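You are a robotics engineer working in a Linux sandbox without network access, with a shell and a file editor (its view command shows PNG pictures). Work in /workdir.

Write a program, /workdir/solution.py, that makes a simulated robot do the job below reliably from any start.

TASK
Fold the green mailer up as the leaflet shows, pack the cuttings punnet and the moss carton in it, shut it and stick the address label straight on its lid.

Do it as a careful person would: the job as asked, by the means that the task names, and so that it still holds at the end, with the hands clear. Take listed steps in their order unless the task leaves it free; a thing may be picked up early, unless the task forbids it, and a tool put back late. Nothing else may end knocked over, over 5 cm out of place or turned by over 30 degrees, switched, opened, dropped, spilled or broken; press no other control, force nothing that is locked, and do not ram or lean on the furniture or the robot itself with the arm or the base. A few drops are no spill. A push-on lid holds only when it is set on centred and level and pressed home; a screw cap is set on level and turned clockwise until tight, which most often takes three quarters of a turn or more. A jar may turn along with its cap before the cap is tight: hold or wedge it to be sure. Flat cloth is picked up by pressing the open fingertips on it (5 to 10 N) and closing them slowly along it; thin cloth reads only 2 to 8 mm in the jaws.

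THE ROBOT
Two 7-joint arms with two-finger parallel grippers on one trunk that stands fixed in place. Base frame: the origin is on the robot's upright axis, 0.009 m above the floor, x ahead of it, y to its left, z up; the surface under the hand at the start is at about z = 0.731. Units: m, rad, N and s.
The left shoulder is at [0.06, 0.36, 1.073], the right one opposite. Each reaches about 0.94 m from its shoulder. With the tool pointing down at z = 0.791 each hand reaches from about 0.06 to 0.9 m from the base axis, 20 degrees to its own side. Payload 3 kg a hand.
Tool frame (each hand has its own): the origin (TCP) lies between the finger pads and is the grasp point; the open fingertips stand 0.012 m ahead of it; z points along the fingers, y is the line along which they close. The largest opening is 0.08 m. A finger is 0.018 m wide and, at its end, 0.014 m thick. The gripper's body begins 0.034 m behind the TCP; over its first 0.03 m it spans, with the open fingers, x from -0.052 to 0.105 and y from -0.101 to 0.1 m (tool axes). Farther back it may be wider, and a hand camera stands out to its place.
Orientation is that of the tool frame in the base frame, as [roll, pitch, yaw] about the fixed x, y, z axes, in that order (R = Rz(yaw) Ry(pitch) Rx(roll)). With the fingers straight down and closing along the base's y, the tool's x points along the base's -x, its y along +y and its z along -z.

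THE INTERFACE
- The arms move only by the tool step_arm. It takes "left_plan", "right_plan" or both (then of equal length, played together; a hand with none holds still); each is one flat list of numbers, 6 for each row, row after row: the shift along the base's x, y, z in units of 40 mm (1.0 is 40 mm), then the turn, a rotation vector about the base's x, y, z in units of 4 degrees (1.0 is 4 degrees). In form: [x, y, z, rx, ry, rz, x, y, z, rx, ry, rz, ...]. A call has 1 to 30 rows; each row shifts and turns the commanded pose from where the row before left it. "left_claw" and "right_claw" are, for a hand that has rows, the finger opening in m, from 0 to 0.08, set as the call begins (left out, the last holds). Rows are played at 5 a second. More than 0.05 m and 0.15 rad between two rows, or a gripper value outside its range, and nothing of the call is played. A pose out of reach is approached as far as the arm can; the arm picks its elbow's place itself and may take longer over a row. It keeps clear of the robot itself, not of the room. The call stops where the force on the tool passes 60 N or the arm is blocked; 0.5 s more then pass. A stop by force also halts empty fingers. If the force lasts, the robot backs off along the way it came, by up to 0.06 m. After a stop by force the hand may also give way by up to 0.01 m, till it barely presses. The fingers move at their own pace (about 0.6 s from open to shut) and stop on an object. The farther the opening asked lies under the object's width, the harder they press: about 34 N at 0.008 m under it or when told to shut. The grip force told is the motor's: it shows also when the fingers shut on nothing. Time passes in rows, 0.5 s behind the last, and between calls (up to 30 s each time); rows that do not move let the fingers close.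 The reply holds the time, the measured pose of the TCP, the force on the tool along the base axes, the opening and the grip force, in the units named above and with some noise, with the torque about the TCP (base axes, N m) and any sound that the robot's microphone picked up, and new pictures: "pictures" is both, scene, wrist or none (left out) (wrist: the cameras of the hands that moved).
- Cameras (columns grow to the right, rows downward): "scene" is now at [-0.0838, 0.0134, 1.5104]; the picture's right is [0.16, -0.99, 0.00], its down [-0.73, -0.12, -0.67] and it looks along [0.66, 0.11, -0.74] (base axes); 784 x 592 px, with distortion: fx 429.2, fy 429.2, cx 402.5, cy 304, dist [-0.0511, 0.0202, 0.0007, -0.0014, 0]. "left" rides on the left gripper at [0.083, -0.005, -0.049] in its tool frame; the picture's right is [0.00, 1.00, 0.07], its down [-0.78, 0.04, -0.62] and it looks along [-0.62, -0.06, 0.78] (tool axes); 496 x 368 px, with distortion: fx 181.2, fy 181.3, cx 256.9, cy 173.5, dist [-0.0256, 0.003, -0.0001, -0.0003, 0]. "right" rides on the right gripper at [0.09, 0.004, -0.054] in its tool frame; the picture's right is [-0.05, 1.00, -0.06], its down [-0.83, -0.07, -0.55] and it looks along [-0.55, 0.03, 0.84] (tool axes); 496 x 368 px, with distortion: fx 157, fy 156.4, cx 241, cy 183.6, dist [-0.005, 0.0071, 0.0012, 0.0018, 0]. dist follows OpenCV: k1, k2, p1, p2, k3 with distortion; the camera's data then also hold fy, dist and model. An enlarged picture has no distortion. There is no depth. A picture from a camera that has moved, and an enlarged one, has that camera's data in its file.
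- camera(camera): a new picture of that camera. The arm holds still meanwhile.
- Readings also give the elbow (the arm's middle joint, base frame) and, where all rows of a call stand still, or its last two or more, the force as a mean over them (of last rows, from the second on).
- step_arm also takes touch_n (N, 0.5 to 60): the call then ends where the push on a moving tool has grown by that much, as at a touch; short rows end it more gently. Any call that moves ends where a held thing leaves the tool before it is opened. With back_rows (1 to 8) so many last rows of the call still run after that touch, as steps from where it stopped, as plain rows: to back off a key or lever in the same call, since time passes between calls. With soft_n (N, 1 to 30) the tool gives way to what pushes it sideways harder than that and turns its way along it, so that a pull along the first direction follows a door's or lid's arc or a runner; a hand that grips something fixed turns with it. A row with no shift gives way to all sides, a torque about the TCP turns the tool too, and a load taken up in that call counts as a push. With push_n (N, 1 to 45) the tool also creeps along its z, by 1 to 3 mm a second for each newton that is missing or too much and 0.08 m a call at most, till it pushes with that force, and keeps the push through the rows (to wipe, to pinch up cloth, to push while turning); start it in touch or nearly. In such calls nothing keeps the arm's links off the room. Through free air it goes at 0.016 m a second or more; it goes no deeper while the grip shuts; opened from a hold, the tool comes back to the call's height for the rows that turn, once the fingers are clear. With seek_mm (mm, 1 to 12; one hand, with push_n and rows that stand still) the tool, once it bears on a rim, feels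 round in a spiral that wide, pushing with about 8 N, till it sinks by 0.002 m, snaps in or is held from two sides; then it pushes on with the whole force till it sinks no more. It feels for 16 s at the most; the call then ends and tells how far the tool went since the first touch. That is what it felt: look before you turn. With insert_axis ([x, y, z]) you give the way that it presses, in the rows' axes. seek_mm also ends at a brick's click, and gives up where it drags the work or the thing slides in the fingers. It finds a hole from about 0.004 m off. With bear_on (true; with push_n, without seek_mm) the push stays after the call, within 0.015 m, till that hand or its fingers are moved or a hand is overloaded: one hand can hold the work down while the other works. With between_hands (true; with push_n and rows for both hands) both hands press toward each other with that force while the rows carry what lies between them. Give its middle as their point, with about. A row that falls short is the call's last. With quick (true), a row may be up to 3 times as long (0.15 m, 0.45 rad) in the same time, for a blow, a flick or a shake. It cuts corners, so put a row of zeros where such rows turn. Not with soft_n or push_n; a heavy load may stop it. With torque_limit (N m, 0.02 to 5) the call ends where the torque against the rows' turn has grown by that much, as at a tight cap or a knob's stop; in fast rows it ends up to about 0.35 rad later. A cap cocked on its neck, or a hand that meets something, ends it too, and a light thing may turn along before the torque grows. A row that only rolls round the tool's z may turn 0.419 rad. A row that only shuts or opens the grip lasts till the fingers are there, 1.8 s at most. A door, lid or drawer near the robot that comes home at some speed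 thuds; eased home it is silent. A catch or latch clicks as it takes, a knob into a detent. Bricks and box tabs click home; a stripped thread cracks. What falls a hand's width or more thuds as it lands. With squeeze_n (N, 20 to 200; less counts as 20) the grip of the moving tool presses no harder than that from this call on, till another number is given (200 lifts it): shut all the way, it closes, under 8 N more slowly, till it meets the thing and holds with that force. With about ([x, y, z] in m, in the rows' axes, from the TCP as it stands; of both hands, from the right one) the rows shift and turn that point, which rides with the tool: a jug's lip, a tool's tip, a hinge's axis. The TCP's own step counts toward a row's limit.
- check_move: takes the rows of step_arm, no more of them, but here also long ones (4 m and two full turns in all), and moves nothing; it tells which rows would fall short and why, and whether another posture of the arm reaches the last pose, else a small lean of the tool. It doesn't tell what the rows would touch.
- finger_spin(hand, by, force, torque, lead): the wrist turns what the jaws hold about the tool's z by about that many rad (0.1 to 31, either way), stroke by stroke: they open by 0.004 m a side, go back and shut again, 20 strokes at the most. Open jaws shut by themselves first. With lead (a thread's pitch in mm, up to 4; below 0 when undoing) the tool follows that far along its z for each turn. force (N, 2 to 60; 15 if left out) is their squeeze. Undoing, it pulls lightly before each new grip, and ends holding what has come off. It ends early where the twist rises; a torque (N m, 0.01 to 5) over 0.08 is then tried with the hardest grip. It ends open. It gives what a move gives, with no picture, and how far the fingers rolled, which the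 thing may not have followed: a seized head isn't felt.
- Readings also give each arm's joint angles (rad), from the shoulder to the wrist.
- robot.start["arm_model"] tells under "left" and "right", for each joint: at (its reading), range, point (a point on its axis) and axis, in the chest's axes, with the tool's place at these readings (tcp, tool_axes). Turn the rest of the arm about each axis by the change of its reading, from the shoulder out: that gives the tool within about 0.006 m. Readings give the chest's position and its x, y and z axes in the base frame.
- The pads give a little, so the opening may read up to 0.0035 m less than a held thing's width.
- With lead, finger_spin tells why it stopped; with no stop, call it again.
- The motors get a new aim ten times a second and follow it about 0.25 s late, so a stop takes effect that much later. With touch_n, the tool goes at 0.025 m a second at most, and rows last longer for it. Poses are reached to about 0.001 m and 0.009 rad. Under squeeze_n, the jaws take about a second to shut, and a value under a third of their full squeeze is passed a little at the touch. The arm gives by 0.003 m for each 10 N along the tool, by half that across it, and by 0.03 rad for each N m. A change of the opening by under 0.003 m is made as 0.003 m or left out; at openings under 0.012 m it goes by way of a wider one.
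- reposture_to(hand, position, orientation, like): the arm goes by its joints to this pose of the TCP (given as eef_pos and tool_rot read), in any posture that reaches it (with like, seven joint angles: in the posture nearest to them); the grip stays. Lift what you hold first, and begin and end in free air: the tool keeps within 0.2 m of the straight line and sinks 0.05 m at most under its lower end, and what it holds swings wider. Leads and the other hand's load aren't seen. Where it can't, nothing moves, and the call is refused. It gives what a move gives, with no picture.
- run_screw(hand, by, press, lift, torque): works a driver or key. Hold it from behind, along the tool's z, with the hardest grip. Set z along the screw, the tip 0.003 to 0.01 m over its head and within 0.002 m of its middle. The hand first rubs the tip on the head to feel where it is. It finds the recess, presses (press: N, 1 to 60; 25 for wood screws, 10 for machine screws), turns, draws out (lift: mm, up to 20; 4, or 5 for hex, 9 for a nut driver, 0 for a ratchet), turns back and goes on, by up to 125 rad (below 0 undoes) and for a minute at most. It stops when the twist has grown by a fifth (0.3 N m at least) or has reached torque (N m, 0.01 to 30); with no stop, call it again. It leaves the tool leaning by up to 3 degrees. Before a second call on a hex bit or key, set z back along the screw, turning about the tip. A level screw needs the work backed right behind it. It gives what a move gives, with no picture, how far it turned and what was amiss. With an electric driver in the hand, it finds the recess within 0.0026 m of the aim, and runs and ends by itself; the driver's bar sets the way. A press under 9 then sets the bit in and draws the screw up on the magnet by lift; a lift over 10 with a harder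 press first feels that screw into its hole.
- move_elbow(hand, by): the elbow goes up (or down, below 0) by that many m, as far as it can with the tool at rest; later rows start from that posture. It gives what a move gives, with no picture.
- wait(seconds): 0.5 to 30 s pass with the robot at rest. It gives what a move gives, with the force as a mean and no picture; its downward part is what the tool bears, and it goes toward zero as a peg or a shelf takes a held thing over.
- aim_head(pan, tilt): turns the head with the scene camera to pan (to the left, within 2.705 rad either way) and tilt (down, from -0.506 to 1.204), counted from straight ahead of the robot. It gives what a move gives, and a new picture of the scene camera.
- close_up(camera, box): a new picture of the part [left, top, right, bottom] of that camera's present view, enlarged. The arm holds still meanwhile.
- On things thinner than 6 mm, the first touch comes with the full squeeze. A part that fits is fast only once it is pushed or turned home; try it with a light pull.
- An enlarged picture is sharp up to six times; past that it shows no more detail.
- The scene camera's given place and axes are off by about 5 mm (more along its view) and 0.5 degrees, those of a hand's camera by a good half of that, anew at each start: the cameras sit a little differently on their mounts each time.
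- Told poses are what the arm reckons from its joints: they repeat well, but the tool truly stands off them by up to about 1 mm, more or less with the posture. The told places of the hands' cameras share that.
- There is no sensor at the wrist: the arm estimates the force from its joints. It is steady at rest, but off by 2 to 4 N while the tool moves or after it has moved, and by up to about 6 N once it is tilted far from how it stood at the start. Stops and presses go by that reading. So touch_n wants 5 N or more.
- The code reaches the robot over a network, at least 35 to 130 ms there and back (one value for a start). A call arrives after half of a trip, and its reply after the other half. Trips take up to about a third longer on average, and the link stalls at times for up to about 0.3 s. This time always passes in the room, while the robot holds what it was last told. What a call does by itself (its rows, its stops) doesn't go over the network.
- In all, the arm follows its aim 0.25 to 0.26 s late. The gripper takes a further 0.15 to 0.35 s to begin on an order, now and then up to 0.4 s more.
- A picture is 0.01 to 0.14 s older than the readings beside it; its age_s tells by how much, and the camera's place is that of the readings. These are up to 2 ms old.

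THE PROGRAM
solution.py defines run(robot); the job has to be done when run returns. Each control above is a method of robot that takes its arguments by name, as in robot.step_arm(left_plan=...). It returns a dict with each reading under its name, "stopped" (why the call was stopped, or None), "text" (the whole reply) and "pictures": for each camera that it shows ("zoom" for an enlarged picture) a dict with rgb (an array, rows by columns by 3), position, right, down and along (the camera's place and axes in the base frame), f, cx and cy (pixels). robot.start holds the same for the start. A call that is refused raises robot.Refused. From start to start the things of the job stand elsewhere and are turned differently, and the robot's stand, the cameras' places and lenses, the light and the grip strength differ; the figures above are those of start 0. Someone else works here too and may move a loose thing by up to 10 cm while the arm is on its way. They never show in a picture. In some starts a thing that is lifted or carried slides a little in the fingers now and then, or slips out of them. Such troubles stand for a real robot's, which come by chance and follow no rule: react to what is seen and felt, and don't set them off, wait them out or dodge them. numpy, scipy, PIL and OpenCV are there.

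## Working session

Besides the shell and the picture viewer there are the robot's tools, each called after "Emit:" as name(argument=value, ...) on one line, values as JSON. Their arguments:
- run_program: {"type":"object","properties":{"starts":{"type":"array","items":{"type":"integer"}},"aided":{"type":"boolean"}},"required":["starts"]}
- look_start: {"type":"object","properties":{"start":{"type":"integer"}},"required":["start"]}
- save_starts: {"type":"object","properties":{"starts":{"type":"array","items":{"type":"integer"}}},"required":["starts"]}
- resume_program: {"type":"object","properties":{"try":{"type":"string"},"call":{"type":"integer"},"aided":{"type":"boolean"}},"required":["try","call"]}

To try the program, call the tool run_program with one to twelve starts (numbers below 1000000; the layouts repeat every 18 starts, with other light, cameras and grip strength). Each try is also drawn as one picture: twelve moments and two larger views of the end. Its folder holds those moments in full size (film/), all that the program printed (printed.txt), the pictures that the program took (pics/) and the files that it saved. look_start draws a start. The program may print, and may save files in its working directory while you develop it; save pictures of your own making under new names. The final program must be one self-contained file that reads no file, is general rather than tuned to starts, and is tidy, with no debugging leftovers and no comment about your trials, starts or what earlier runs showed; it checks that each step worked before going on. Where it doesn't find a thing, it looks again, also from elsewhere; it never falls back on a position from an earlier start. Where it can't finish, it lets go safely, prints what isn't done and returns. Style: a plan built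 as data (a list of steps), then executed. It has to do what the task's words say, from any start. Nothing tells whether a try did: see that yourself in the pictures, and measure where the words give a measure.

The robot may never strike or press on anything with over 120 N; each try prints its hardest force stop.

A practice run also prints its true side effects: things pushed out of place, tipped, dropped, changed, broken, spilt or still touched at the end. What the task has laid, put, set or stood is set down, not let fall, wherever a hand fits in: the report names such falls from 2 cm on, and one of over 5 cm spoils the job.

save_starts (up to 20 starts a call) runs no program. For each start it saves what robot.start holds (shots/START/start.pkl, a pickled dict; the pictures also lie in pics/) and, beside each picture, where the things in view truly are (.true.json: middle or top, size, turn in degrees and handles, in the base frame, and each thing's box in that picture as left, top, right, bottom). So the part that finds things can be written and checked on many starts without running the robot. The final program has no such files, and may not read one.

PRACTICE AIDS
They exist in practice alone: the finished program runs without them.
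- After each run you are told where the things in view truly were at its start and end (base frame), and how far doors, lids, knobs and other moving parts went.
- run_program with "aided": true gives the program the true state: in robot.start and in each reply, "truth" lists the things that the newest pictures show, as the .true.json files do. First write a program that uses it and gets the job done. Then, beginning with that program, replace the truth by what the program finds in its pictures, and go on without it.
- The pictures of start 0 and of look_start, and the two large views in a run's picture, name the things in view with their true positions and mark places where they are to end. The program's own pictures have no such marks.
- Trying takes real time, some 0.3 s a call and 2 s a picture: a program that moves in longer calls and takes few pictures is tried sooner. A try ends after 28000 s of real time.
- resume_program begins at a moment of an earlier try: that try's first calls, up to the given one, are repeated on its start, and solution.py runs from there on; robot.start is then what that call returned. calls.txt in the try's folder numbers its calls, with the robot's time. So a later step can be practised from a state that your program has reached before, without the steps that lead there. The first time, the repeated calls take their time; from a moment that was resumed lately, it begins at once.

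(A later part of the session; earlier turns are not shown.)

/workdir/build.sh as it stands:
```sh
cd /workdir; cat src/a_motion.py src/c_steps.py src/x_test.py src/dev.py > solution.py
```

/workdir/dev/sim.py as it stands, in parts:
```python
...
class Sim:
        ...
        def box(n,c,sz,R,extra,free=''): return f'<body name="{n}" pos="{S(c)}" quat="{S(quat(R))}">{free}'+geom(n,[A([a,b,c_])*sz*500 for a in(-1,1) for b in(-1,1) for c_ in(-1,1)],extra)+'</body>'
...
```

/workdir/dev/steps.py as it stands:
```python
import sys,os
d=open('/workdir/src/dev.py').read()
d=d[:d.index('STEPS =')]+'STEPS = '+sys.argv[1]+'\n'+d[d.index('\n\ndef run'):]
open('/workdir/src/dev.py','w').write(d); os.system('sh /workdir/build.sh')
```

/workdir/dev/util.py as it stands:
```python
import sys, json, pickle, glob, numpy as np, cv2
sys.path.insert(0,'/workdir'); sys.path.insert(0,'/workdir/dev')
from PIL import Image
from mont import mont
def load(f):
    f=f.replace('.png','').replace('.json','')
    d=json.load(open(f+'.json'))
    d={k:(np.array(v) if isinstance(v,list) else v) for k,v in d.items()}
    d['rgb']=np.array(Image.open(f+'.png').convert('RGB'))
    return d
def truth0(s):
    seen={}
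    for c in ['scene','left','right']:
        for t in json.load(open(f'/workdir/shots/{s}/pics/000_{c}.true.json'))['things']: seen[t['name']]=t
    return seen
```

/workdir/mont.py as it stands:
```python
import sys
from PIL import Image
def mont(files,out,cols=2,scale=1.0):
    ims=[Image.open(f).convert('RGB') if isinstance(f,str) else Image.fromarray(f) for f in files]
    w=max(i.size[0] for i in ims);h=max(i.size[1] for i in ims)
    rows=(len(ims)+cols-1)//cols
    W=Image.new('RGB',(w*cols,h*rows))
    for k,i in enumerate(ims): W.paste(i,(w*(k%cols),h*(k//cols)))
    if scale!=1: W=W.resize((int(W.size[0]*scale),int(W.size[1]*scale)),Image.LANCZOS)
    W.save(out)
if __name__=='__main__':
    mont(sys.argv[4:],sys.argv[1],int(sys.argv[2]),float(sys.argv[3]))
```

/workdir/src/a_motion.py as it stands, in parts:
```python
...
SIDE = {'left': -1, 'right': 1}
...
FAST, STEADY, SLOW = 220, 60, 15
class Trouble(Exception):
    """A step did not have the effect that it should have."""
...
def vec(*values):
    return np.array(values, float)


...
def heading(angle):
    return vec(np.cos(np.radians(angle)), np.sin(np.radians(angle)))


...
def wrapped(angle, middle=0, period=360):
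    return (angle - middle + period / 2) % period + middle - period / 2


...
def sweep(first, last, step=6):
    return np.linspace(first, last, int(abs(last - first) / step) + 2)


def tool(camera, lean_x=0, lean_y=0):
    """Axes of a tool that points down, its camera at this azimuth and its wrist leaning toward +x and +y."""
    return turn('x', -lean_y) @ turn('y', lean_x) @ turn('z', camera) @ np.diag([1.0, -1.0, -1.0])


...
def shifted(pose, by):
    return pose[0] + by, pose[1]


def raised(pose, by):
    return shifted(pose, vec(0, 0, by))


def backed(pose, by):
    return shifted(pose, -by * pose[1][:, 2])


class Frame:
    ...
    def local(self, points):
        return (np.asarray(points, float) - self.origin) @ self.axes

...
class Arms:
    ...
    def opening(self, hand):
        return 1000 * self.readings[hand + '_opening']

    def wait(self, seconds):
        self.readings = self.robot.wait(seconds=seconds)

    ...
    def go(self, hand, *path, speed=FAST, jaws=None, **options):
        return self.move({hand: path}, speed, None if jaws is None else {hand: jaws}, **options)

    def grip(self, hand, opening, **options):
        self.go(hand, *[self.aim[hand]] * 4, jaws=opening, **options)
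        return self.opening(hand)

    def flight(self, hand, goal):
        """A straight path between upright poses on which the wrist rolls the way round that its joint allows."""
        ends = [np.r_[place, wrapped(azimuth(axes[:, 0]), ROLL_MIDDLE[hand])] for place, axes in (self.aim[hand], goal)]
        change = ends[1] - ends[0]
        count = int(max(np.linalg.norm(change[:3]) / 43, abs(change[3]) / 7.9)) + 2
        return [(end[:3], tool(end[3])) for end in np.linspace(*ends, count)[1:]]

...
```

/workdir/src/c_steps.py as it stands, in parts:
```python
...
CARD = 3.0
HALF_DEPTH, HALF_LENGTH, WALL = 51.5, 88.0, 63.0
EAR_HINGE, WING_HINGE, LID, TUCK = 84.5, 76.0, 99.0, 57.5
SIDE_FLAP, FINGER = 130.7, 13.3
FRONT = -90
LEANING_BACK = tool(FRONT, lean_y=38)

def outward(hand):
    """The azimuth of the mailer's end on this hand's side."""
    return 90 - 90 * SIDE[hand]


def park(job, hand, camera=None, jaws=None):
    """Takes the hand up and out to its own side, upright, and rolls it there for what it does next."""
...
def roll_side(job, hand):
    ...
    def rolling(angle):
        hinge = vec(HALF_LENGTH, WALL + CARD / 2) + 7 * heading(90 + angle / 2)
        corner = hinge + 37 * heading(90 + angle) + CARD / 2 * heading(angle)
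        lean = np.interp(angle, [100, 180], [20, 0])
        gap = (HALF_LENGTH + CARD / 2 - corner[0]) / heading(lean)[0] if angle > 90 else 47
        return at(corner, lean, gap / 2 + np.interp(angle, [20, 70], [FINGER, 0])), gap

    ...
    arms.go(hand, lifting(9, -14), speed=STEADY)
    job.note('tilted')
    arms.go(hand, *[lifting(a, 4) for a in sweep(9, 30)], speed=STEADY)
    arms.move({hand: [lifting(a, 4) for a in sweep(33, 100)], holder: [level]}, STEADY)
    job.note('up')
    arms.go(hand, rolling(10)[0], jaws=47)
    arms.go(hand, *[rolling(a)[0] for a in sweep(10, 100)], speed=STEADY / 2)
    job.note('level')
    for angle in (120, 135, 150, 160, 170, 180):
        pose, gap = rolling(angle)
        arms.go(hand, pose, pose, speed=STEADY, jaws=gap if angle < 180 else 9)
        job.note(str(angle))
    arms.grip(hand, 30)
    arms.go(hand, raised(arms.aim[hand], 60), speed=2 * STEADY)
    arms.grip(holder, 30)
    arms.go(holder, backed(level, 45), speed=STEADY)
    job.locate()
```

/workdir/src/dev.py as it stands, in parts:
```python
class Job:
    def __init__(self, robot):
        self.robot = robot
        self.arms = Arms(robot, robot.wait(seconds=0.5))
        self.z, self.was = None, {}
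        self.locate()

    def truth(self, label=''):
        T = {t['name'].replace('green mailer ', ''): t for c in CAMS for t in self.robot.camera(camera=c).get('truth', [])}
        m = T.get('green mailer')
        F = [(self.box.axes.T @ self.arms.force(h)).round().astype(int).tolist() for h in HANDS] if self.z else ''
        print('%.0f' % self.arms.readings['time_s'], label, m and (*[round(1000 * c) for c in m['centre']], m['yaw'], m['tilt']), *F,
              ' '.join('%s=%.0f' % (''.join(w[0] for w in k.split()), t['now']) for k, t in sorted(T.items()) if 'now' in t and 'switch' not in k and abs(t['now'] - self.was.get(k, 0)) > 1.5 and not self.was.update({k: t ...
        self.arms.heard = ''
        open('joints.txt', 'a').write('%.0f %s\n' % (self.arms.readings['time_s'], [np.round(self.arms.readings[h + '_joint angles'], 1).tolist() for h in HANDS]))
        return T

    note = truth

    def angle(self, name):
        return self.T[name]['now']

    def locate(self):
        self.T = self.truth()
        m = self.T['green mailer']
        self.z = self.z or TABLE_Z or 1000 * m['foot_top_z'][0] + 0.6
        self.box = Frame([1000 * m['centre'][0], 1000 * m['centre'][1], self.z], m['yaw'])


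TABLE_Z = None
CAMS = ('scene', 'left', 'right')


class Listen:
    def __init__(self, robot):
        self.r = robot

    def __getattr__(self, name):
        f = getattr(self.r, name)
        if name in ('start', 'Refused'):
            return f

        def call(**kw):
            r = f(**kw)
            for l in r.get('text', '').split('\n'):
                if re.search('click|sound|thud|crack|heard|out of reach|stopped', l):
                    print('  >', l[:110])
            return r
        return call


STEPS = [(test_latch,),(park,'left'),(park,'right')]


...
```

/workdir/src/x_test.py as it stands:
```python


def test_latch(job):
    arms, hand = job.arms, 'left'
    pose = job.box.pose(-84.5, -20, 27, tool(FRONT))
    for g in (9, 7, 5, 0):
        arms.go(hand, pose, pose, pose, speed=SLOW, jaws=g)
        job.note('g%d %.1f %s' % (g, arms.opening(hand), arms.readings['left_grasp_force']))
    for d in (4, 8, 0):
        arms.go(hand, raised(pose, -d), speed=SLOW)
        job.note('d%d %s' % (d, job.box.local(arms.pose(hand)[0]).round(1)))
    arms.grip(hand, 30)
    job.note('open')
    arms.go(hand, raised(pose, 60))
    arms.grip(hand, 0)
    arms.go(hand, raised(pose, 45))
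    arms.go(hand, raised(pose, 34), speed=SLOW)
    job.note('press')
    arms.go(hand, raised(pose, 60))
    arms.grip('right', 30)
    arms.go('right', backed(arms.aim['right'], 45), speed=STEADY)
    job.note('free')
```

```bash
cd /workdir
cat dev/try.py; wc dev/sim.py; sed -n 1,140p dev/sim.py; tail -3 runs/028_start1/calls.txt | cut -c1-150
```

```text
"""python3 dev/try.py 'steps' [load=..] [save=..] [show=t,t,..]"""
import sys; sys.path[:0]=['/workdir','/workdir/dev']
import os; os.system('sh /workdir/build.sh')
from sim import *
import solution as S
o=dict(a.split('=',1) for a in sys.argv[2:]); E=lambda k,d:eval(o[k]) if k in o else d
s=Sim(E('start',1),pose=E('pose',None),edge=E('edge',95),mu=E('mu',.85),muc=E('muc',.35),verbose=E('v',1)); S.CAMS=('scene',); S.TABLE_Z=s.z*1000
if 'load' in o: s.load(pickle.load(open(f'/tmp/{o["load"]}.pkl','rb')))
for k,(q,mx) in E('fold',{}).items():
    i=s.hn.index(k); s.d.qpos[s.qa[i]]=np.radians(q); s.mx[i]=mx; s.rest[i]=q-.055*mx
    if k[1:]=='iw' and q>85: s.click.add(k[0])
if sys.argv[1]: S.STEPS=eval(sys.argv[1],vars(S))
S.run(s)
if 'save' in o: pickle.dump(s.save(),open(f'/tmp/{o["save"]}.pkl','wb'))
if 'show' in o: s.show(E('show',0),E('views',((20,25),)),c=E('c',(0,0,70)),span=E('span',420))
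  207   983 16686 dev/sim.py
"""Offline replica: floating compliant hands + mailer, kinematic arms for reach checks."""
import sys,pickle,copy; sys.path[:0]=['/workdir','/workdir/dev']
import numpy as np, mujoco, cv2
from scipy.spatial.transform import Rotation as Rot
from scipy.spatial import ConvexHull
from util import truth0
A=np.array; HANDS=('left','right')
def rect(x0,x1,y0,y1): return [(x0,y0),(x1,y0),(x1,y1),(x0,y1)]
P={'base':(None,(0,0),None,rect(-88,88,-51.5,51.5),0),
 'fw':('base',(0,-51.5),(0,-1),rect(-85.5,85.5,-114.5,-51.5),171),
 'bw':('base',(0,51.5),(0,1),rect(-85.5,85.5,51.5,114.5),171),
 'l':('bw',(0,114.5),(0,1),rect(-78,78,114.5,213.5),156),
 'tf':('l',(0,213.5),(0,1),[(-73,213.5),(73,213.5),(73,251),(67,265),(53,271),(-53,271),(-67,265),(-73,251)],146)}
for n,s in (('r',1),('l',-1)):
    M=lambda pts,t=1:[(s*x,t*y) for x,y in pts]
    for e,t in (('f',-1),('b',1)):
        P[n+e+'e']=(e+'w',(s*84.5,t*80),(s,0),M([(85.5,54.5),(128,54.5),(132,58.5),(132,97),(108,111.5),(85.5,113)],t),58)
    P[n+'ow']=('base',(s*88,0),(s,0),M(rect(88,151,-53,53)),106)
    P[n+'wt']=(n+'ow',(s*151,0),(s,0),M(rect(151,158,-49,49)),100)
    P[n+'iw']=(n+'wt',(s*158,0),(s,0),M([(158,-48.7),(218.7,-46.3),(218.7,46.3),(158,48.7)]),98)
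    P[n+'lw']=('l',(s*76,160),(s,0),M([(78,117),(85,118),(100,125),(120,144),(131,160),(131,189.5),(78,208)]),91)
FULL={'f':'front','b':'back','e':'ear','w':'wall'}
def fullname(k):
    if k in('fw','bw','l','tf'): return {'fw':'front wall','bw':'back wall','l':'lid','tf':'tuck flap'}[k]
    return {'r':'right ','l':'left '}[k[0]]+{'fe':'front ear','be':'back ear','ow':'outer wall','wt':'wall top','iw':'inner wall','lw':'lid wing'}[k[1:]]
def lay(rows): return [(x,y,12-w) for w,x0,x1,y0,y1 in rows for x in(x0,x1) for y in(y0,y1)]
HP={'body':lay([(46,-16,16,-97,97),(52,-19,19,-102,102),(100,-27,27,-102,102),(112,-31,31,-90,90)]),
    'block':lay([(46,-52,-32,-14,14),(82,-52,-32,-14,14)]),'cam':lay([(55,70,105,-14,14),(90,70,105,-14,14)]),
    'stick':[(x,y,12-w) for x,w in((25,90),(25,102),(80,75),(80,87)) for y in(-8,8)],
    'pilot':lay([(115,30,88,-22,22),(160,30,88,-22,22)]),
    'wrist':[(r*np.cos(a),r*np.sin(a),12-w) for w,r in((112,44),(140,55),(290,55)) for a in np.arange(10)*np.pi/5]}
FING=lambda s:[(x,s*y,z) for x,y,z in lay([(0,-8.4,8.4,0,12.8),(.6,-9,9,0,13.3),(17,-9,9,0,13.3)])]
ROOT=lambda s:[(x,s*y,z) for x,y,z in lay([(15,-9,9,.5,13.3),(30,-10.5,10.5,.5,21.5),(38,-11.5,11.5,.5,24.5),(46,-11.5,11.5,.5,24.5)])]
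def S(v): return ' '.join('%.6g'%x for x in np.ravel(v))
def quat(R): return Rot.from_matrix(R).as_quat()[[3,0,1,2]]
def segd(a,b,c,d):
    t=np.linspace(0,1,9)[:,None]
    return np.linalg.norm((a+(b-a)*t)[:,None]-(c+(d-c)*t)[None],axis=2).min()
def rod(a,t):
    K=A([[0,-a[2],a[1]],[a[2],0,-a[0]],[-a[1],a[0],0]]); return np.eye(3)+np.sin(t)*K+(1-np.cos(t))*K@K
class Arm:
    def __init__(s,m,chest):
        s.q0=A(m['at']); s.q=s.q0.copy(); s.rg=A(m['range']); s.pt=A(m['point'])+chest; s.ax=A(m['axis']); s.ax/=np.linalg.norm(s.ax,axis=1)[:,None]
        s.tcp=A(m['tcp'])+chest; s.R0=Rot.from_matrix(A(m['tool_axes']).T).as_matrix()
    def fk(s,q):
        R=np.eye(3); t=np.zeros(3); ps=[];ax=[]
        for i in range(7):
            ps.append(R@s.pt[i]+t); ax.append(R@s.ax[i]); Q=rod(s.ax[i],q[i]-s.q0[i]); t=t+R@(s.pt[i]-Q@s.pt[i]); R=R@Q
        return R@s.tcp+t,R@s.R0,A(ps),A(ax)
    def ik(s,p,R,n=12):
        q=s.q
        for it in range(n):
            a,B,ps,ax=s.fk(q); e=np.r_[p-a,.3*Rot.from_matrix(R@B.T).as_rotvec()]
            if it>1 and np.abs(e).max()<3e-4: break
            J=np.vstack([np.cross(ax,a-ps).T,.3*ax.T])
            lo,hi=q-s.rg[:,0],s.rg[:,1]-q
            g=np.clip(.3-lo,0,1)-np.clip(.3-hi,0,1); g[2]-=.02*q[2]
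            Ji=J.T@np.linalg.inv(J@J.T+1e-4*np.eye(6)); dq=Ji@e+(g-Ji@J@g)*(.5 if it<n-4 else 0)
            q=np.clip(q+dq*min(1,.25/np.abs(dq).max()),*s.rg.T)
        s.q=q; return np.abs(e).max()
    def caps(s):
        a,B,ps,ax=s.fk(s.q); z=B[:,2]; u=ax[4]*np.sign(ax[4]@(ps[3]-ps[4])); n=ax[5]; W=ps[4]
        return {'elbow':(ps[3]-.06*ax[3],ps[3]+.06*ax[3],.06),'fore':(W+.36*u,W+.21*u,.06),'side+':(W+.075*n+.14*u,W+.085*n,.04),'side-':(W-.075*n+.14*u,W-.085*n,.04),'w6':(W,a-.207*z,.052),'wrist':(a-.14*z,a-.25*z,.045),'pilot':(a-.128*z,a-.128*z+.06*B[:,0],.03),'body':(a-.066*z-.072*B[:,1],a-.066*z+.072*B[:,1],.033),'cam':(a-.06*z-.04*B[:,0],a-.06*z+.088*B[:,0],.02)}
class Refused(Exception): pass
class Sim:
    Refused=Refused
    def __init__(s,start=1,pose=None,edge=75,mu=.85,muc=.35,verbose=True):
        st=pickle.load(open(f'/workdir/shots/{start}/start.pkl','rb')); T=truth0(start); s.T=T; s.verbose=verbose
        m=T['green mailer']; z=s.z=m['foot_top_z'][0]; pose=pose or (*m['centre'][:2],m['yaw']); RB=Rot.from_euler('z',pose[2],degrees=True).as_matrix()
        s.mesh={}
        def geom(n,pts,extra): s.mesh[n]=A(pts,float)/1000; return f'<geom name="{n}" type="mesh" mesh="{n}" {extra}/>'
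        def body(k):
            par,h,o,poly,L=P[k]
            g=geom(k,[(x-h[0],y-h[1],t) for x,y in poly for t in(-1.5,1.5)],f'density="170" friction="{muc}"')+''.join(body(c) for c in P if P[c][0]==k)
            if not par: return f'<body name="base" pos="{pose[0]} {pose[1]} {z+.0015}" quat="{S(quat(RB))}"><freejoint/>{g}</body>'
            return f'<body name="{k}" pos="{S((A(h)-P[par][1])/1000)} 0"><joint name="{k}" axis="{o[1]} {-o[0]} 0" range="-3.1 {1.75 if k[1:] in("wt","iw") else 3.1}" armature="2e-5" solimpfriction=".9995 .9999 .001" solreffriction=".002 1" damping="{L*3e-5}" frictionloss="{L*2e-5}"/>{g}</body>'
        def box(n,c,sz,R,extra,free=''): return f'<body name="{n}" pos="{S(c)}" quat="{S(quat(R))}">{free}'+geom(n,[A([a,b,c_])*sz*500 for a in(-1,1) for b in(-1,1) for c_ in(-1,1)],extra)+'</body>'
        w=body('base')
        w+=f'<geom name="table" type="box" size=".7 .25 .0125" pos="{S(A([*pose[:2],z-.0125])+RB@[.35,.25-edge/1000,0])}" quat="{S(quat(RB))}" friction=".28" priority="1"/>'
        for n in('label feeder','cuttings punnet','moss carton'):
            if n in T: t=T[n]; w+=box(n.split()[1],t['centre'],A(t['size']),Rot.from_euler('z',t['yaw'],degrees=True).as_matrix(),'mass=".04" friction=".35"','' if 'feeder' in n else '<freejoint/>')
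        eq=act=ten=''; s.aim={}
        for h in HANDS:
            p=A(st[h+'_eef_pos']); R=Rot.from_euler('xyz',st[h+'_tool_rot']).as_matrix(); s.aim[h]=(p,R); H=h[0].upper(); at=f'pos="{S(p)}" quat="{S(quat(R))}"'
            w+=f'<body name="m{h}" mocap="true" {at}/><body name="{h}" {at} gravcomp="1"><freejoint/><inertial pos="0 0 0" mass="1" diaginertia=".008 .008 .008"/>'
            w+=''.join(geom(H+n,v,'friction=".5" priority="2"') for n,v in HP.items())
            for c,k in(('+',1),('-',-1)):
                w+=f'<body name="{H}f{c}" gravcomp="1"><joint name="{H}f{c}" type="slide" axis="0 {k} 0" range="0 .04" armature="1" damping="200"/>'+geom(H+'f'+c,FING(k),f'mass=".02" friction="{mu} .012" condim="4" priority="2"')+geom(H+'g'+c,ROOT(k),f'mass=".02" friction="{mu}" priority="2"')+'</body>'
            ten+=f'<fixed name="{H}"><joint joint="{H}f+" coef=".5"/><joint joint="{H}f-" coef=".5"/></fixed>'; act+=f'<position tendon="{H}" kp="16000" forcerange="-60 60"/>'
            w+='</body>'; eq+=f'<weld body1="m{h}" body2="{h}" solref="-1200 -35" solimp=".5 .5 .001" torquescale="2"/><joint joint1="{H}f+" joint2="{H}f-" solref="-500 -30" solimp=".5 .5 .001"/>'
        xml=f'<mujoco><compiler angle="radian"/><option timestep=".001" integrator="implicitfast" cone="elliptic" impratio="60"/><default><geom solref=".004 1" solimp=".95 .99 .001"/><joint solreflimit=".004 1"/></default><asset>'+''.join(f'<mesh name="{n}" vertex="{S(v)}"/>' for n,v in s.mesh.items())+f'</asset><worldbody>{w}</worldbody><equality>{eq}</equality><tendon>{ten}</tendon><actuator>{act}</actuator><contact><exclude body1="Lf+" body2="Lf-"/><exclude body1="Rf+" body2="Rf-"/></contact></mujoco>'
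        s.m=mujoco.MjModel.from_xml_string(xml); s.d=mujoco.MjData(s.m)
        s.hn=[k for k in P if P[k][0]]; s.jid=A([s.m.joint(k).id for k in s.hn]); s.qa=s.m.jnt_qposadr[s.jid]; s.M=A([P[k][4]*9e-4 for k in s.hn])
        s.mx=np.full(len(s.hn),13.); s.rest=s.mx*0; s.claw={h:.08 for h in HANDS}
        for n in('Lf+','Lf-','Rf+','Rf-'): s.d.joint(n).qpos=.04
        s.arm={h:Arm(st['arm_model'][h],A(st['chest position'])) for h in HANDS}
        s.film=[]; s.con={}; s.F={h:np.zeros(3) for h in HANDS}; s.names=[s.m.geom(i).name for i in range(s.m.ngeom)]; s.near=(9,''); s.marg={}; s.click=set(); s.sound=''
        s.faces={}
        for _ in range(20): s.tick()
        s.start=dict(st); s.start.update(s.reply()); s.start['pictures']=st['pictures']; s.start['truth']=s.truth()
    def save(s): return copy.deepcopy((s.d.qpos,s.d.qvel,s.d.time,s.d.mocap_pos,s.d.mocap_quat,s.mx,s.rest,s.claw,s.aim,s.arm,s.click))
    def load(s,x):
        s.d.qpos[:],s.d.qvel[:],s.d.time,s.d.mocap_pos[:],s.d.mocap_quat[:],s.mx,s.rest,s.claw,s.aim,s.arm,s.click=copy.deepcopy(x); s.tick(); s.start.update(s.reply()); s.start['truth']=s.truth()
    def crease(s,q):
        s.mx=np.maximum(s.mx,q); band=np.maximum(1.3,.06*s.mx); fast=s.mx-.565*(s.mx-13)+band+.02*s.mx; slow=np.maximum(12,.47*s.mx)
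        s.rest=np.clip(s.rest,q-fast,q+fast*.7); s.rest+=(np.clip(s.rest,q-slow,q+slow*.45)-s.rest)*.01/4
        k=s.M/np.radians(slow); s.m.dof_frictionloss[s.m.jnt_dofadr[s.jid]]=k*np.radians(band)
        return k
    def tick(s):
        q=np.degrees(s.d.qpos[s.qa]); k=s.crease(q); r=s.rest.copy()
        for n in 'rl':
            i=[s.hn.index(n+x) for x in('ow','wt','iw')]
            if n not in s.click and q[i].sum()>267 and abs(q[i[0]]-90)<8: s.click.add(n); s.sound+='\nsound: a click'
            if n in s.click: r[i]=90; k[i]=3
        s.m.qpos_spring[s.qa]=np.radians(r); s.m.jnt_stiffness[s.jid]=k
        s.d.ctrl[:]=[s.claw[h]/2-(.004 if s.claw[h]==0 else 0) for h in HANDS]
        mujoco.mj_step(s.m,s.d,10)
    def sense(s):
        f=np.zeros(6); c={}; s.F={h:np.zeros(3) for h in HANDS}
        for i,(a,b) in enumerate(s.d.contact.geom):
            a,b=s.names[a],s.names[b]
            if 'table' in(a,b) and not(a[0] in'LR' or b[0] in'LR'): continue
            mujoco.mj_contactForce(s.m,s.d,i,f); k='/'.join(sorted(n.rstrip('+-').replace('Lg','Lf').replace('Rg','Rf') for n in(a,b))); c[k]=c.get(k,0)+f[0]; w=f[:3]@s.d.contact.frame[i].reshape(3,3)
            for n,sg in((a,-1),(b,1)):
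                if n[0] in'LR': s.F['left' if n[0]=='L' else 'right']+=sg*w
        for k,v in c.items(): s.con[k]=max(s.con.get(k,0),v)
    def pose(s,h): b=s.d.body(h); return b.xpos.copy(),b.xmat.reshape(3,3).copy()
    def reply(s,stopped=None,text=''):
        r={'stopped':stopped,'text':'stop'+text+s.sound,'time_s':s.d.time,'pictures':{}}; s.sound=''
        for h in HANDS:
            p,R=s.pose(h); H=h[0].upper()
            r.update({h+'_eef_pos':p,h+'_tool_rot':Rot.from_matrix(R).as_euler('xyz'),h+'_force':s.F[h].round(1),h+'_opening':round(float(s.d.joint(H+'f+').qpos[0]+s.d.joint(H+'f-').qpos[0]),4),h+'_grasp_force':0,h+'_joint angles':list(s.arm[h].q.round(2))})
        return r
    def step_arm(s,left_plan=None,right_plan=None,left_claw=None,right_claw=None,touch_n=None,**kw):
        rows={h:A(p).reshape(-1,6) for h,p in zip(HANDS,(left_plan,right_plan)) if p is not None}
        for h,c in zip(HANDS,(left_claw,right_claw)):
            if c is not None: assert h in rows and 0<=c<=.08; s.claw[h]=c
        n=len(next(iter(rows.values()))); assert n<=30
        s.sense(); F0=dict(s.F); stopped=None
        for i in range(n):
321 443.2 s step_arm
322 444.3 s step_arm
323 445.4 s wait
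```

```bash
cd /workdir && sed -n 140,330p dev/sim.py; cat dev/layouts.py; cat dev/util.py
```

```text
        for i in range(n):
            d={h:(r[i,:3]*.04,np.radians(r[i,3:]*4)) for h,r in rows.items()}; a0=dict(s.aim)
            L=max(np.linalg.norm(x[0]) for x in d.values()); assert L<=.0501
            k=max(20,int(L/.025*100)) if touch_n else 20
            for j in range(1,k+1):
                for h,(a,b) in d.items():
                    t=np.linalg.norm(b); s.aim[h]=(a0[h][0]+a*j/k,rod(b/max(t,1e-12),t*j/k)@a0[h][1]); m=HANDS.index(h)
                    s.d.mocap_pos[m]=s.aim[h][0]; mujoco.mju_mat2Quat(s.d.mocap_quat[m],s.aim[h][1].ravel())
                s.tick()
                if j%4==0:
                    s.sense()
                    if max(np.linalg.norm(s.F[h]) for h in HANDS)>60: stopped='force passed its limit'
                    elif touch_n and max(np.linalg.norm(s.F[h]-F0[h]) for h in d)>touch_n: stopped='touch'
                    if stopped: break
            for h in d:
                a=s.arm[h]; e=a.ik(*s.aim[h]); mg=np.minimum(a.q-a.rg[:,0],a.rg[:,1]-a.q)
                s.marg[h]=min(s.marg.get(h,(9,0)),(round(float(mg.min() if e<.002 else -e),3),int(mg.argmin())+1))
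            cl,cr=(s.arm[h].caps() for h in HANDS)
            pl,pr=(A([np.linspace(v[0],v[1],7) for v in c.values()]) for c in(cl,cr)); rr=A([v[2] for v in cl.values()])
            D=np.linalg.norm(pl[:,None,:,None]-pr[None,:,None],axis=-1).min((2,3))-rr[:,None]-rr; ia,ib=np.unravel_index(D.argmin(),D.shape)
            s.near=min(s.near,(round(float(D.min()),3),list(cl)[ia]+'/'+list(cl)[ib]))
            s.film.append((s.d.time,s.d.qpos.copy()))
            if stopped: break
        for _ in range(50): s.tick()
        s.sense(); s.film.append((s.d.time,s.d.qpos.copy()))
        if stopped:
            for h in (HANDS if 'limit' in stopped else rows):
                s.aim[h]=s.pose(h); s.d.mocap_pos[HANDS.index(h)]=s.aim[h][0]
        return s.reply(stopped)
    def reposture_to(s,hand,position,orientation,like):
        a=s.arm[hand]; q=a.q.round(1); a.q=np.clip(like,*a.rg.T); a.ik(*s.aim[hand],n=60); print('   reposture',hand,q,a.q.round(1)); return s.reply()
    def wait(s,seconds):
        for _ in range(int(seconds*100)): s.tick()
        return s.reply()
    def truth(s):
        p,R=s.pose('base'); T=dict(s.T)
        T['green mailer']=dict(T['green mailer'],centre=[round(float(x),4) for x in p],yaw=round(float(np.degrees(np.arctan2(R[1,0],R[0,0]))),1),tilt=round(float(np.degrees(np.arccos(min(1,R[2,2]))))))
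        for n in('cuttings punnet','moss carton'):
            if n in T: p,R=s.pose(n.split()[1]); T[n]=dict(T[n],centre=list(p),yaw=np.degrees(np.arctan2(R[1,0],R[0,0])))
        for k,q in zip(s.hn,np.degrees(s.d.qpos[s.qa])): n='green mailer '+fullname(k); T[n]={'name':n,'now':q}
        return list(T.values())
    def camera(s,camera):
        if s.verbose: print('   [',' '.join('%s:%.0f'%kv for kv in s.con.items() if kv[1]>.3),*([s.near] if s.near[0]<.03 else []),*[(h[0],v) for h,v in s.marg.items() if v[0]<.15],']')
        s.con={}; s.near=(9,''); s.marg={}
        return {'truth':s.truth(),'pictures':s.start['pictures']}
    def close_up(s,camera,box): return {'pictures':{'zoom':None}}
    def draw(s,q,az,el,c,span,W,H):
        d=mujoco.MjData(s.m); d.qpos[:]=q; mujoco.mj_kinematics(s.m,d); b=d.body('base'); R=b.xmat.reshape(3,3); yaw=np.arctan2(R[1,0],R[0,0])
        V=(Rot.from_euler('z',yaw+np.radians(az))*Rot.from_euler('x',-90-el,degrees=True)).as_matrix(); c=b.xpos+Rot.from_euler('z',yaw).apply(c)/1000; k=W/span*1000
        im=np.full((H,W,3),255,'u1'); zb=np.full((H,W),1e9); U,Vv=np.meshgrid(np.arange(W),np.arange(H))
        for n,v in s.mesh.items():
            if n not in s.faces:
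                hl=ConvexHull(v); s.faces[n]=[(e,v[np.abs(v@e[:3]+e[3])<2e-5]) for e in np.unique(hl.equations.round(6),axis=0)]
            bd=d.body(int(s.m.geom(n).bodyid[0])); Q=V.T@bd.xmat.reshape(3,3); t=V.T@(bd.xpos-c)
            col=A((230,190,170) if n[0]=='L' else (170,180,240) if n[0]=='R' else (150,150,150) if n not in P else (60,210,220) if n[-1]=='e' and n!='base' else (90,190,90))
            for e,f in s.faces[n]:
                nn=Q@e[:3]
                if nn[2]>-1e-3: continue
                p=(f@Q.T+t)*k+[W/2,H/2,0]; hull=cv2.convexHull((p[:,:2]*16).astype('i4')); mk=np.zeros((H,W),'u1'); cv2.fillConvexPoly(mk,hull,1,8,4); cv2.polylines(mk,[hull],True,2,1,8,4)
                zz=np.clip(p[0,2]-(nn[0]*(U-p[0,0])+nn[1]*(Vv-p[0,1]))/nn[2],p[:,2].min(),p[:,2].max()); ok=(mk>0)&(zz<zb); zb[ok]=zz[ok]
                im[ok]=col*(.6+.4*abs(nn@[.3,.5,.8])); im[ok&(mk==2)]=40
        return im
    def show(s,times,views=((20,25),),c=(0,0,70),span=420,W=300,H=220,cols=4,out='/tmp/m.png'):
        ts=A([t for t,_ in s.film]); ims=[]
        for t in times:
            for v in views:
                i=np.abs(ts-t).argmin(); im=s.draw(s.film[i][1],*v,c,span,W,H); cv2.putText(im,'%.1f'%ts[i],(2,12),0,.4,(0,0,0)); im[-1]=im[:,-1]=0; ims.append(im)
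        ims+=[ims[0]*0]*(-len(ims)%cols); cv2.imwrite(out,np.vstack([np.hstack(ims[i:i+cols]) for i in range(0,len(ims),cols)]))
import sys,pickle; sys.path[:0]=['/workdir','/workdir/dev']
import numpy as np,cv2
from base import project
from util import truth0
ims=[]
for s in range(18):
    d=pickle.load(open(f'shots/{s}/start.pkl','rb')); pic=d['pictures']['scene']; T=truth0(s)
    z=T['green mailer']['foot_top_z'][0]
    k=260
    X,Y=np.meshgrid(np.arange(1.1,0.2,-1/k),np.arange(0.8,-0.55,-1/k),indexing='ij')
    uv=project(pic,np.stack([X,Y,X*0+z],-1)).astype('f4')
    im=cv2.remap(np.ascontiguousarray(pic['rgb'][...,::-1]),uv[...,0],uv[...,1],cv2.INTER_LINEAR)
    P=lambda x,y:(int((0.8-y)*k),int((1.1-x)*k))
    cv2.circle(im,P(.06,-.36),int(.78*k),(255,255,0),1); cv2.circle(im,P(.06,.36),int(.78*k),(0,255,255),1)
    cv2.drawMarker(im,P(.5,0),(255,255,255),0,8)
    cv2.putText(im,str(s),(3,16),0,.6,(255,255,255),2); ims.append(im)
ims+= [ims[0]*0]*2
cv2.imwrite('/tmp/m.png',np.vstack([np.hstack(ims[i:i+4]) for i in range(0,20,4)]))
import sys, json, pickle, glob, numpy as np, cv2
sys.path.insert(0,'/workdir'); sys.path.insert(0,'/workdir/dev')
from PIL import Image
from mont import mont
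def load(f):
    f=f.replace('.png','').replace('.json','')
    d=json.load(open(f+'.json'))
    d={k:(np.array(v) if isinstance(v,list) else v) for k,v in d.items()}
    d['rgb']=np.array(Image.open(f+'.png').convert('RGB'))
    return d
def truth0(s):
    seen={}
    for c in ['scene','left','right']:
        for t in json.load(open(f'/workdir/shots/{s}/pics/000_{c}.true.json'))['things']: seen[t['name']]=t
    return seen
```

```bash
cd /workdir && ls runs/002_start1/pics | grep zoom.png; python3 -c "
import sys; sys.path[:0]=['dev']
from util import *
T=truth0(1)
for k in ['cuttings punnet','moss carton','address label','label feeder','green mailer inside','clear pane']: print(T.get(k))
print(list(T))
"; python3 mont.py /tmp/m.png 3 0.5 $(ls runs/002_start1/pics/*zoom.png | head -6)
```

```text
002_zoom.png
003_zoom.png
004_zoom.png
005_zoom.png
006_zoom.png
007_zoom.png
008_zoom.png
009_zoom.png
010_zoom.png
011_zoom.png
012_zoom.png
013_zoom.png
{'name': 'cuttings punnet', 'centre': [0.497, -0.423, 0.746], 'size': [0.115, 0.046, 0.022], 'yaw': -39.0, 'tilt': 0, 'foot_top_z': [0.735, 0.757], 'box': [161, 129, 210, 187]}
{'name': 'moss carton', 'centre': [0.371, -0.183, 0.743], 'size': [0.102, 0.041, 0.017], 'yaw': 68.0, 'tilt': 0, 'foot_top_z': [0.735, 0.752], 'box': [286, 47, 369, 115]}
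{'name': 'address label', 'centre': [0.491, -0.254, 0.81], 'size': [0.052, 0.076, 0.0], 'yaw': -81.0, 'tilt': 0, 'foot_top_z': [0.809, 0.811], 'box': [249, 154, 288, 200]}
{'name': 'label feeder', 'centre': [0.536, -0.247, 0.772], 'size': [0.12, 0.118, 0.075], 'yaw': -81.0, 'tilt': 0, 'foot_top_z': [0.735, 0.81], 'box': [233, 153, 310, 225]}
{'name': 'green mailer inside', 'top': [0.491, 0.144, 0.738], 'size': [0.132, 0.076], 'yaw': -99.0}
{'name': 'clear pane', 'centre': [0.295, -0.527, 0.793], 'size': [0.112, 0.003, 0.103], 'yaw': -138.0, 'tilt': 2, 'foot_top_z': [0.741, 0.844], 'box': [-77, -61, 108, 54]}
['green mailer', 'cuttings punnet', 'green mailer inside', 'moss carton', 'address label', 'label feeder', 'mailer leaflet', 'light switch rocker', 'green mailer right inner wall', 'green mailer back wall', 'green mailer left back ear', 'green mailer lid', 'green mailer left lid wing', 'green mailer right wall top', 'clear pane', 'green mailer left outer wall']
```

View /tmp/m.png

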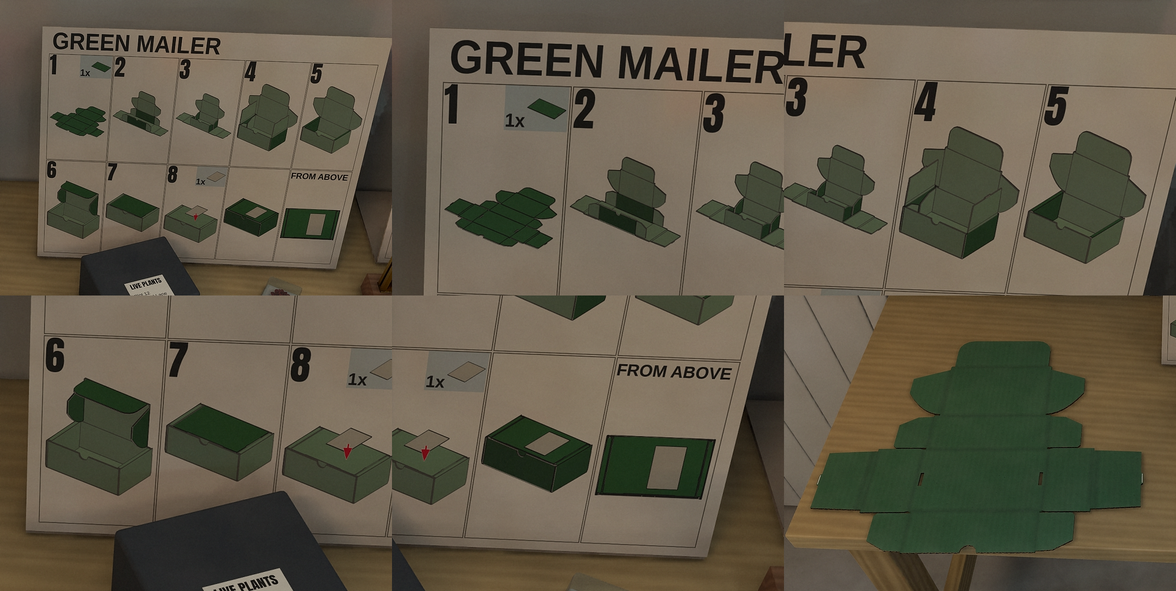

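```bash
cd /workdir && python3 mont.py /tmp/m.png 3 0.5 $(ls runs/002_start1/pics/*zoom.png | tail -6)
```

```text
(no output)
```

View /tmp/m.png

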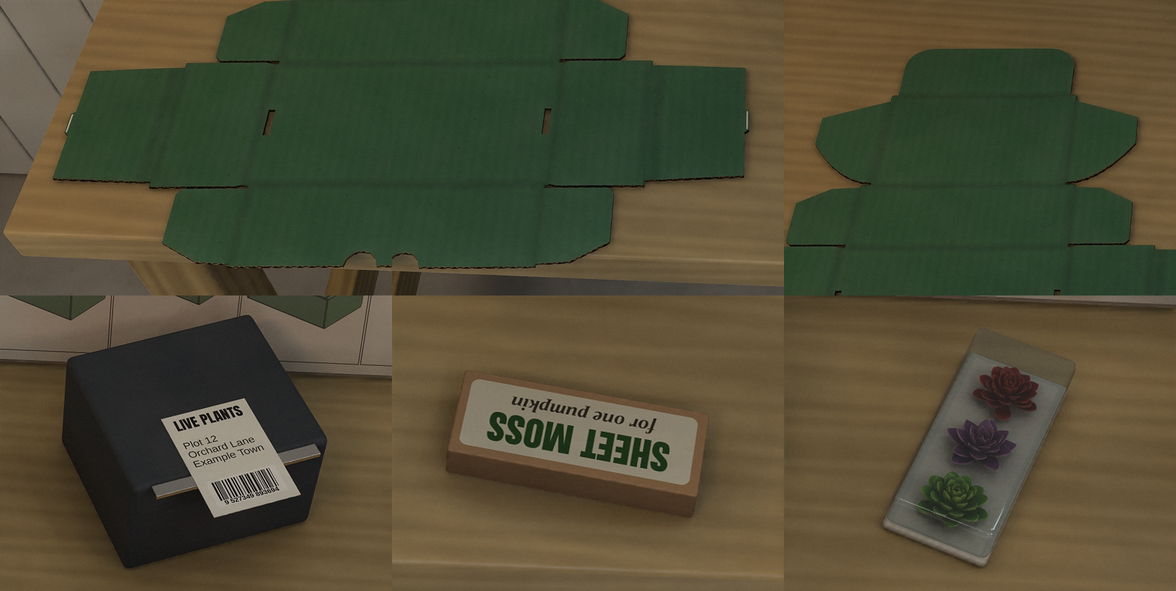

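```bash
cd /workdir && python3 - <<'E'
s=open('src/c_steps.py').read()
s=s.replace("""        corner = hinge + 37 * heading(90 + angle) + CARD / 2 * heading(angle)
""","""        corner = hinge + np.interp(angle, [120, 160], [37, 32]) * heading(90 + angle) + CARD / 2 * heading(angle)
""")
a=s.index("    for angle in (120, 135, 150, 160, 170, 180):")
s=s[:a]+'''    arms.heard = ''
    for angle in (120, 135, 150, 160, 170, 180):
        pose, gap = rolling(angle)
        arms.go(hand, pose, pose, speed=STEADY, jaws=gap if angle < 180 else 0)
    arms.wait(1)
    clicked = 'click' in arms.heard
    job.note('rolled %.1f' % arms.opening(hand))
    arms.grip(hand, 30)
    arms.go(hand, raised(pose, 55), speed=2 * STEADY)
    arms.grip(hand, 0)
    arms.go(hand, raised(pose, 40), speed=STEADY)
    arms.go(hand, raised(pose, 28), speed=SLOW)
    arms.go(hand, raised(pose, 70))
    if not clicked:
        raise Trouble('the tab did not click')


def let_go_front(job, hand):
    job.arms.grip(hand, 30)
    job.arms.go(hand, backed(job.arms.aim[hand], 45), speed=STEADY)


def sideways(hand):
    """Axes of a hand that points at the mailer's end almost level, its camera on top."""
    return tool(outward(hand) + 180, lean_x=SIDE[hand] * 78)


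def fold_wing(job, hand):
    """Pushes the wing round with one finger and squeezes it against the lid till its crease settles."""
    arms, side = job.arms, SIDE[hand]

    def at(angle):
        reach = 44 if angle <= 90 else 44 - FINGER
        x, y = vec(WING_HINGE, LID_HINGE[0] + 2) + reach * heading(-angle) + CARD / 2 * heading(90 - angle)
        gap = 52 if angle < 120 else LID_HINGE[0] + 2 + CARD / 2 - y
        return job.box.pose(side * (x + 2), y + gap / 2 + (FINGER if angle <= 90 else 0), 118, sideways(hand)), gap

    park(job, hand, outward(hand) + 180, jaws=52)
    behind = shifted(at(0)[0], job.box.axes @ [0, 14, 0])
    arms.go(hand, backed(behind, 70))
    arms.go(hand, behind, speed=2 * STEADY)
    arms.go(hand, *[at(a)[0] for a in (*sweep(0, 90), *sweep(91, 119))], speed=STEADY / 2)
    job.note('wing')
    for angle in (135, 150, 163):
        pose, gap = at(angle)
        arms.go(hand, pose, pose, speed=STEADY, jaws=gap)
    arms.wait(10)
    job.note('held')
    arms.go(hand, at(135)[0], speed=SLOW, jaws=52)
    arms.go(hand, *[at(a)[0] for a in sweep(119, 91)], backed(at(90)[0], 30), speed=STEADY)
    job.locate()


def hold_wall(job, hand):
    """Presses the finished side wall down with the sides of both fingertips, clear of the lid's way."""
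    touching = job.box.pose(SIDE[hand] * 84.5, 0, WALL + CARD + 9, sideways(hand))
    job.arms.go(hand, raised(backed(touching, 25), 6), jaws=64)
    job.arms.go(hand, raised(touching, 6), speed=STEADY)
    job.arms.go(hand, raised(touching, -7), speed=SLOW)
    job.note('wall held')


def flap_point(lid, flap, reach):
    """The point (y, z) of the tuck flap this far from its crease; both angles count forward from straight up."""
    return LID_HINGE + LID * heading(90 + lid) + reach * heading(90 + lid + flap)


def open_lid(job, hand):
    """Takes the lid far back by its tuck flap, which creases the flap and makes room for packing."""
    arms = job.arms

    def at(lid, flap):
        return job.box.pose(SIDE[hand] * 20, *flap_point(lid, flap, 38), tool(outward(hand), lean_y=-lid - flap))

    park(job, hand, jaws=50)
    arms.go(hand, raised(arms.aim[hand], 100), raised(at(0, 0), 45))
    arms.go(hand, at(0, 0), speed=STEADY)
    if not 1 < arms.grip(hand, 0) < 6:
        raise Trouble('the tuck flap is not between the fingers')
    arms.go(hand, *[at(-90 * part, 108 * part) for part in np.linspace(0, 1, 16)], speed=STEADY)
    arms.wait(10)
    job.note('back')
    arms.go(hand, *[at(-90 * part, 108 * part) for part in np.linspace(1, 0.6, 7)], speed=STEADY)
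    arms.grip(hand, 40)
    arms.go(hand, backed(arms.aim[hand], 45))
    job.locate()


def pack(job, hand, name):
    arms, t = job.arms, job.things[name]
    yaw = wrapped(t['yaw'], job.box.yaw + outward(hand), 180)
    height = 1000 * t['size'][2]
    grasp = vec(1000 * t['centre'][0], 1000 * t['centre'][1], job.box.origin[2] + height - 12), tool(yaw)
    park(job, hand, jaws=80)
    arms.go(hand, *arms.flight(hand, raised(grasp, 140)), raised(grasp, 30))
    arms.go(hand, grasp, speed=STEADY)
    print('grip', arms.grip(hand, 0, squeeze_n=20), arms.grip(hand, 0), arms.readings[hand + '_grasp_force'])
    goal = job.box.pose(0, 2, max(22, CARD + job.packed + height - 12), tool(outward(hand)))
    job.packed += height
    arms.go(hand, raised(grasp, 130), carrying=True)
    arms.go(hand, *arms.flight(hand, raised(goal, 160)), raised(goal, 70), carrying=True)
    arms.go(hand, raised(goal, 10), speed=STEADY / 2, carrying=True)
    arms.go(hand, goal, speed=SLOW, carrying=True)
    job.note('down')
    arms.grip(hand, arms.opening(hand) + 8)
    arms.go(hand, raised(goal, 70), speed=STEADY)
    arms.go(hand, raised(goal, 160), squeeze_n=200)
    job.locate()


def shut_lid(job, hand):
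    """Brings the lid over by its tuck flap, which the front finger curls inside the front wall, and presses it home."""
    arms, gap = job.arms, 55

    def at(corner, lean, offset):
        """The pose in which the point of the fingertips that lies so far in front of their middle is at (y, z)."""
        return job.box.pose(0, *(corner + offset * heading(lean)), tool(outward(hand), lean_y=-lean))

    def curling(lid):
        flap = np.interp(lid, [-30, 40], [62, 112])
        outer = FINGER if lid + flap < 90 else 0
        corner = flap_point(lid, flap, 31 + outer) + CARD / 2 * heading(lid + flap)
        return at(corner, np.interp(lid, [0, 40], [0, 15]), gap / 2 + outer)

    arms.go(hand, raised(arms.aim[hand], 230 - job.box.local(arms.aim[hand][0])[2]), raised(curling(-72), 90), jaws=gap)
    arms.go(hand, curling(-72), speed=2 * STEADY)
    for a, b in ((-72, -30), (-30, 0), (0, 20), (20, 40), (40, 55), (55, 66)):
        arms.go(hand, *map(curling, sweep(a, b, 4)), speed=STEADY)
        job.note('lid %d' % b)
    arms.go(hand, at(vec(-18, 85), 8, -gap / 2), speed=STEADY / 2)
    job.note('over')
    arms.go(hand, at(vec(-20, 72), 0, -gap / 2), at(vec(-20, 60), 0, -gap / 2), speed=SLOW)
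    job.note('home')
    arms.wait(10)
    arms.go(hand, at(vec(-20, 80), 0, -gap / 2), speed=SLOW)
    arms.go(hand, raised(arms.aim[hand], 60))
    job.locate()
'''
s=s.replace("FRONT = -90\n","LID_HINGE = vec(52.5, 64.5)\nFRONT = -90\n")
open('src/c_steps.py','w').write(s)
s=open('src/dev.py').read()
s=s.replace("self.z, self.was = None, {}","self.z, self.was, self.things, self.packed = None, {}, {}, 0")
s=s.replace("        m = T.get('green mailer')\n","        m = T.get('green mailer'); self.things.update(T)\n")
open('src/dev.py','w').write(s)
open('src/x_test.py','w').write('')
E
time python3 dev/try.py "[(park,'left'),(pinch_front,'right'),(fold_wing,'left'),(hold_wall,'left'),(let_go_front,'right'),(fold_wing,'right')]" load=d save=e "fold={'riw':(90,100),'liw':(90,100),'rwt':(90,100),'lwt':(90,100),'row':(90,100),'low':(90,100)}"
```

```text
Traceback (most recent call last):
  File "/workdir/dev/try.py", line 5, in <module>
    import solution as S
  File "/workdir/solution.py", line 611, in <module>
    STEPS = [(test_latch,),(park,'left'),(park,'right')]
              ^^^^^^^^^^
NameError: name 'test_latch' is not defined

real	0m0.811s
user	0m0.794s
sys	0m0.084s
```

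```bash
cd /workdir && python3 dev/steps.py "[(pinch_front,'right'),(fold_wing,'left'),(hold_wall,'left'),(let_go_front,'right'),(fold_wing,'right'),(open_lid,'right'),(pack,'right','cuttings punnet'),(pack,'right','moss carton'),(shut_lid,'right'),(park,'right'),(park,'left')]"; time python3 dev/try.py "[(park,'left'),(pinch_front,'right'),(fold_wing,'left'),(hold_wall,'left'),(let_go_front,'right'),(fold_wing,'right')]" load=d save=e "fold={'riw':(90,100),'liw':(90,100),'rwt':(90,100),'lwt':(90,100),'row':(90,100),'low':(90,100)}"
```

```text
   [  ]
101  (484, 149, 737, -100.0, 0) bw=86 fw=86 lbe=89 lfe=90 liw=90 low=90 lwt=90 rbe=89 rfe=89 riw=90 row=90 rwt=90
   [ rfe/rwt:1 lfe/lwt:1 rbe/rwt:1 lbe/low:0 lbe/lwt:1 rbe/row:0 Rf/fw:90 Rbody/rwt:6 Lf/llw:4 Rbody/rlw:2 bw/rwt:1 bw/lwt:1 Rbody/l:3 ]
125 wing (485, 148, 741, -100.8, 2) [-3, 1, 0] [3, -1, 0] bw=89 fw=88 llw=107 l=3
   [ Rf/fw:85 Lf/llw:5 rbe/row:0 Lf/l:8 rbe/rwt:1 lbe/lwt:1 lbe/low:0 Rbody/l:1 bw/rwt:1 bw/lwt:1 ]
138 held (484, 150, 744, -100.1, 4) [-6, 1, 2] [7, -2, -1] llw=156 l=1
   [ Rf/fw:70 Lf/l:3 Lf/llw:3 rbe/row:0 Rbody/rwt:5 rbe/rwt:3 lbe/lwt:2 lbe/low:0 rfe/riw:2 rfe/row:0 ]
141  (485, 151, 745, -100.0, 5) [0, 0, 0] [0, 0, -1] bw=86 llw=90
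   [ Rf/fw:71 rbe/rwt:0 lbe/low:1 lbe/lwt:1 Rbody/rwt:5 rfe/row:0 rfe/riw:2 lfe/low:2 Lf/low:4 ]
145 wall held (484, 150, 744, -100.1, 4) [-2, -1, 1] [2, 1, -1] 
   [ Rf/fw:63 lfe/low:8 lbe/low:12 lbe/lwt:1 Rbody/rwt:1 Lf/low:21 rfe/rwt:1 lfe/lwt:1 Rf/rlw:13 bw/rwt:4 bw/lwt:4 Rbody/rlw:16 rlw/rwt:4 bw/low:1 ('r', (-0.072, 7)) ]
163 wing (479, 153, 743, -101.3, 4) [-21, -4, 1] [23, 3, 9] bw=91 fw=86 lfe=91 l=33 rlw=9
   [ rfe/row:2 rfe/rwt:2 lfe/low:10 lfe/lwt:1 lfe/liw:0 bw/rwt:4 bw/low:5 bw/lwt:4 rlw/rwt:26 Rbody/rlw:16 Rf/rlw:18 rbe/row:3 lbe/low:16 Lf/low:30 rbe/riw:1 rfe/riw:0 rbe/rwt:1 Rf/l:24 lbe/liw:0 ]
176 held (483, 155, 745, -99.1, 5) [-30, -3, 2] [33, 4, 13] lbe=92 l=23 rlw=34
   [ rfe/row:0 rfe/rwt:2 rfe/riw:0 lfe/low:10 lfe/lwt:1 lfe/liw:0 bw/rwt:7 bw/low:5 bw/lwt:7 Rf/l:29 rlw/rwt:30 Rbody/rlw:10 rbe/row:1 rbe/rwt:1 rbe/riw:0 lbe/low:16 Lf/low:31 Rf/rlw:5 ]
180  (462, 145, 736, -111.2, 0) [0, 0, 0] [0, 0, 0] bw=87 lbe=90 l=12 rlw=19
real	0m26.548s
user	0m26.599s
sys	0m0.080s
```

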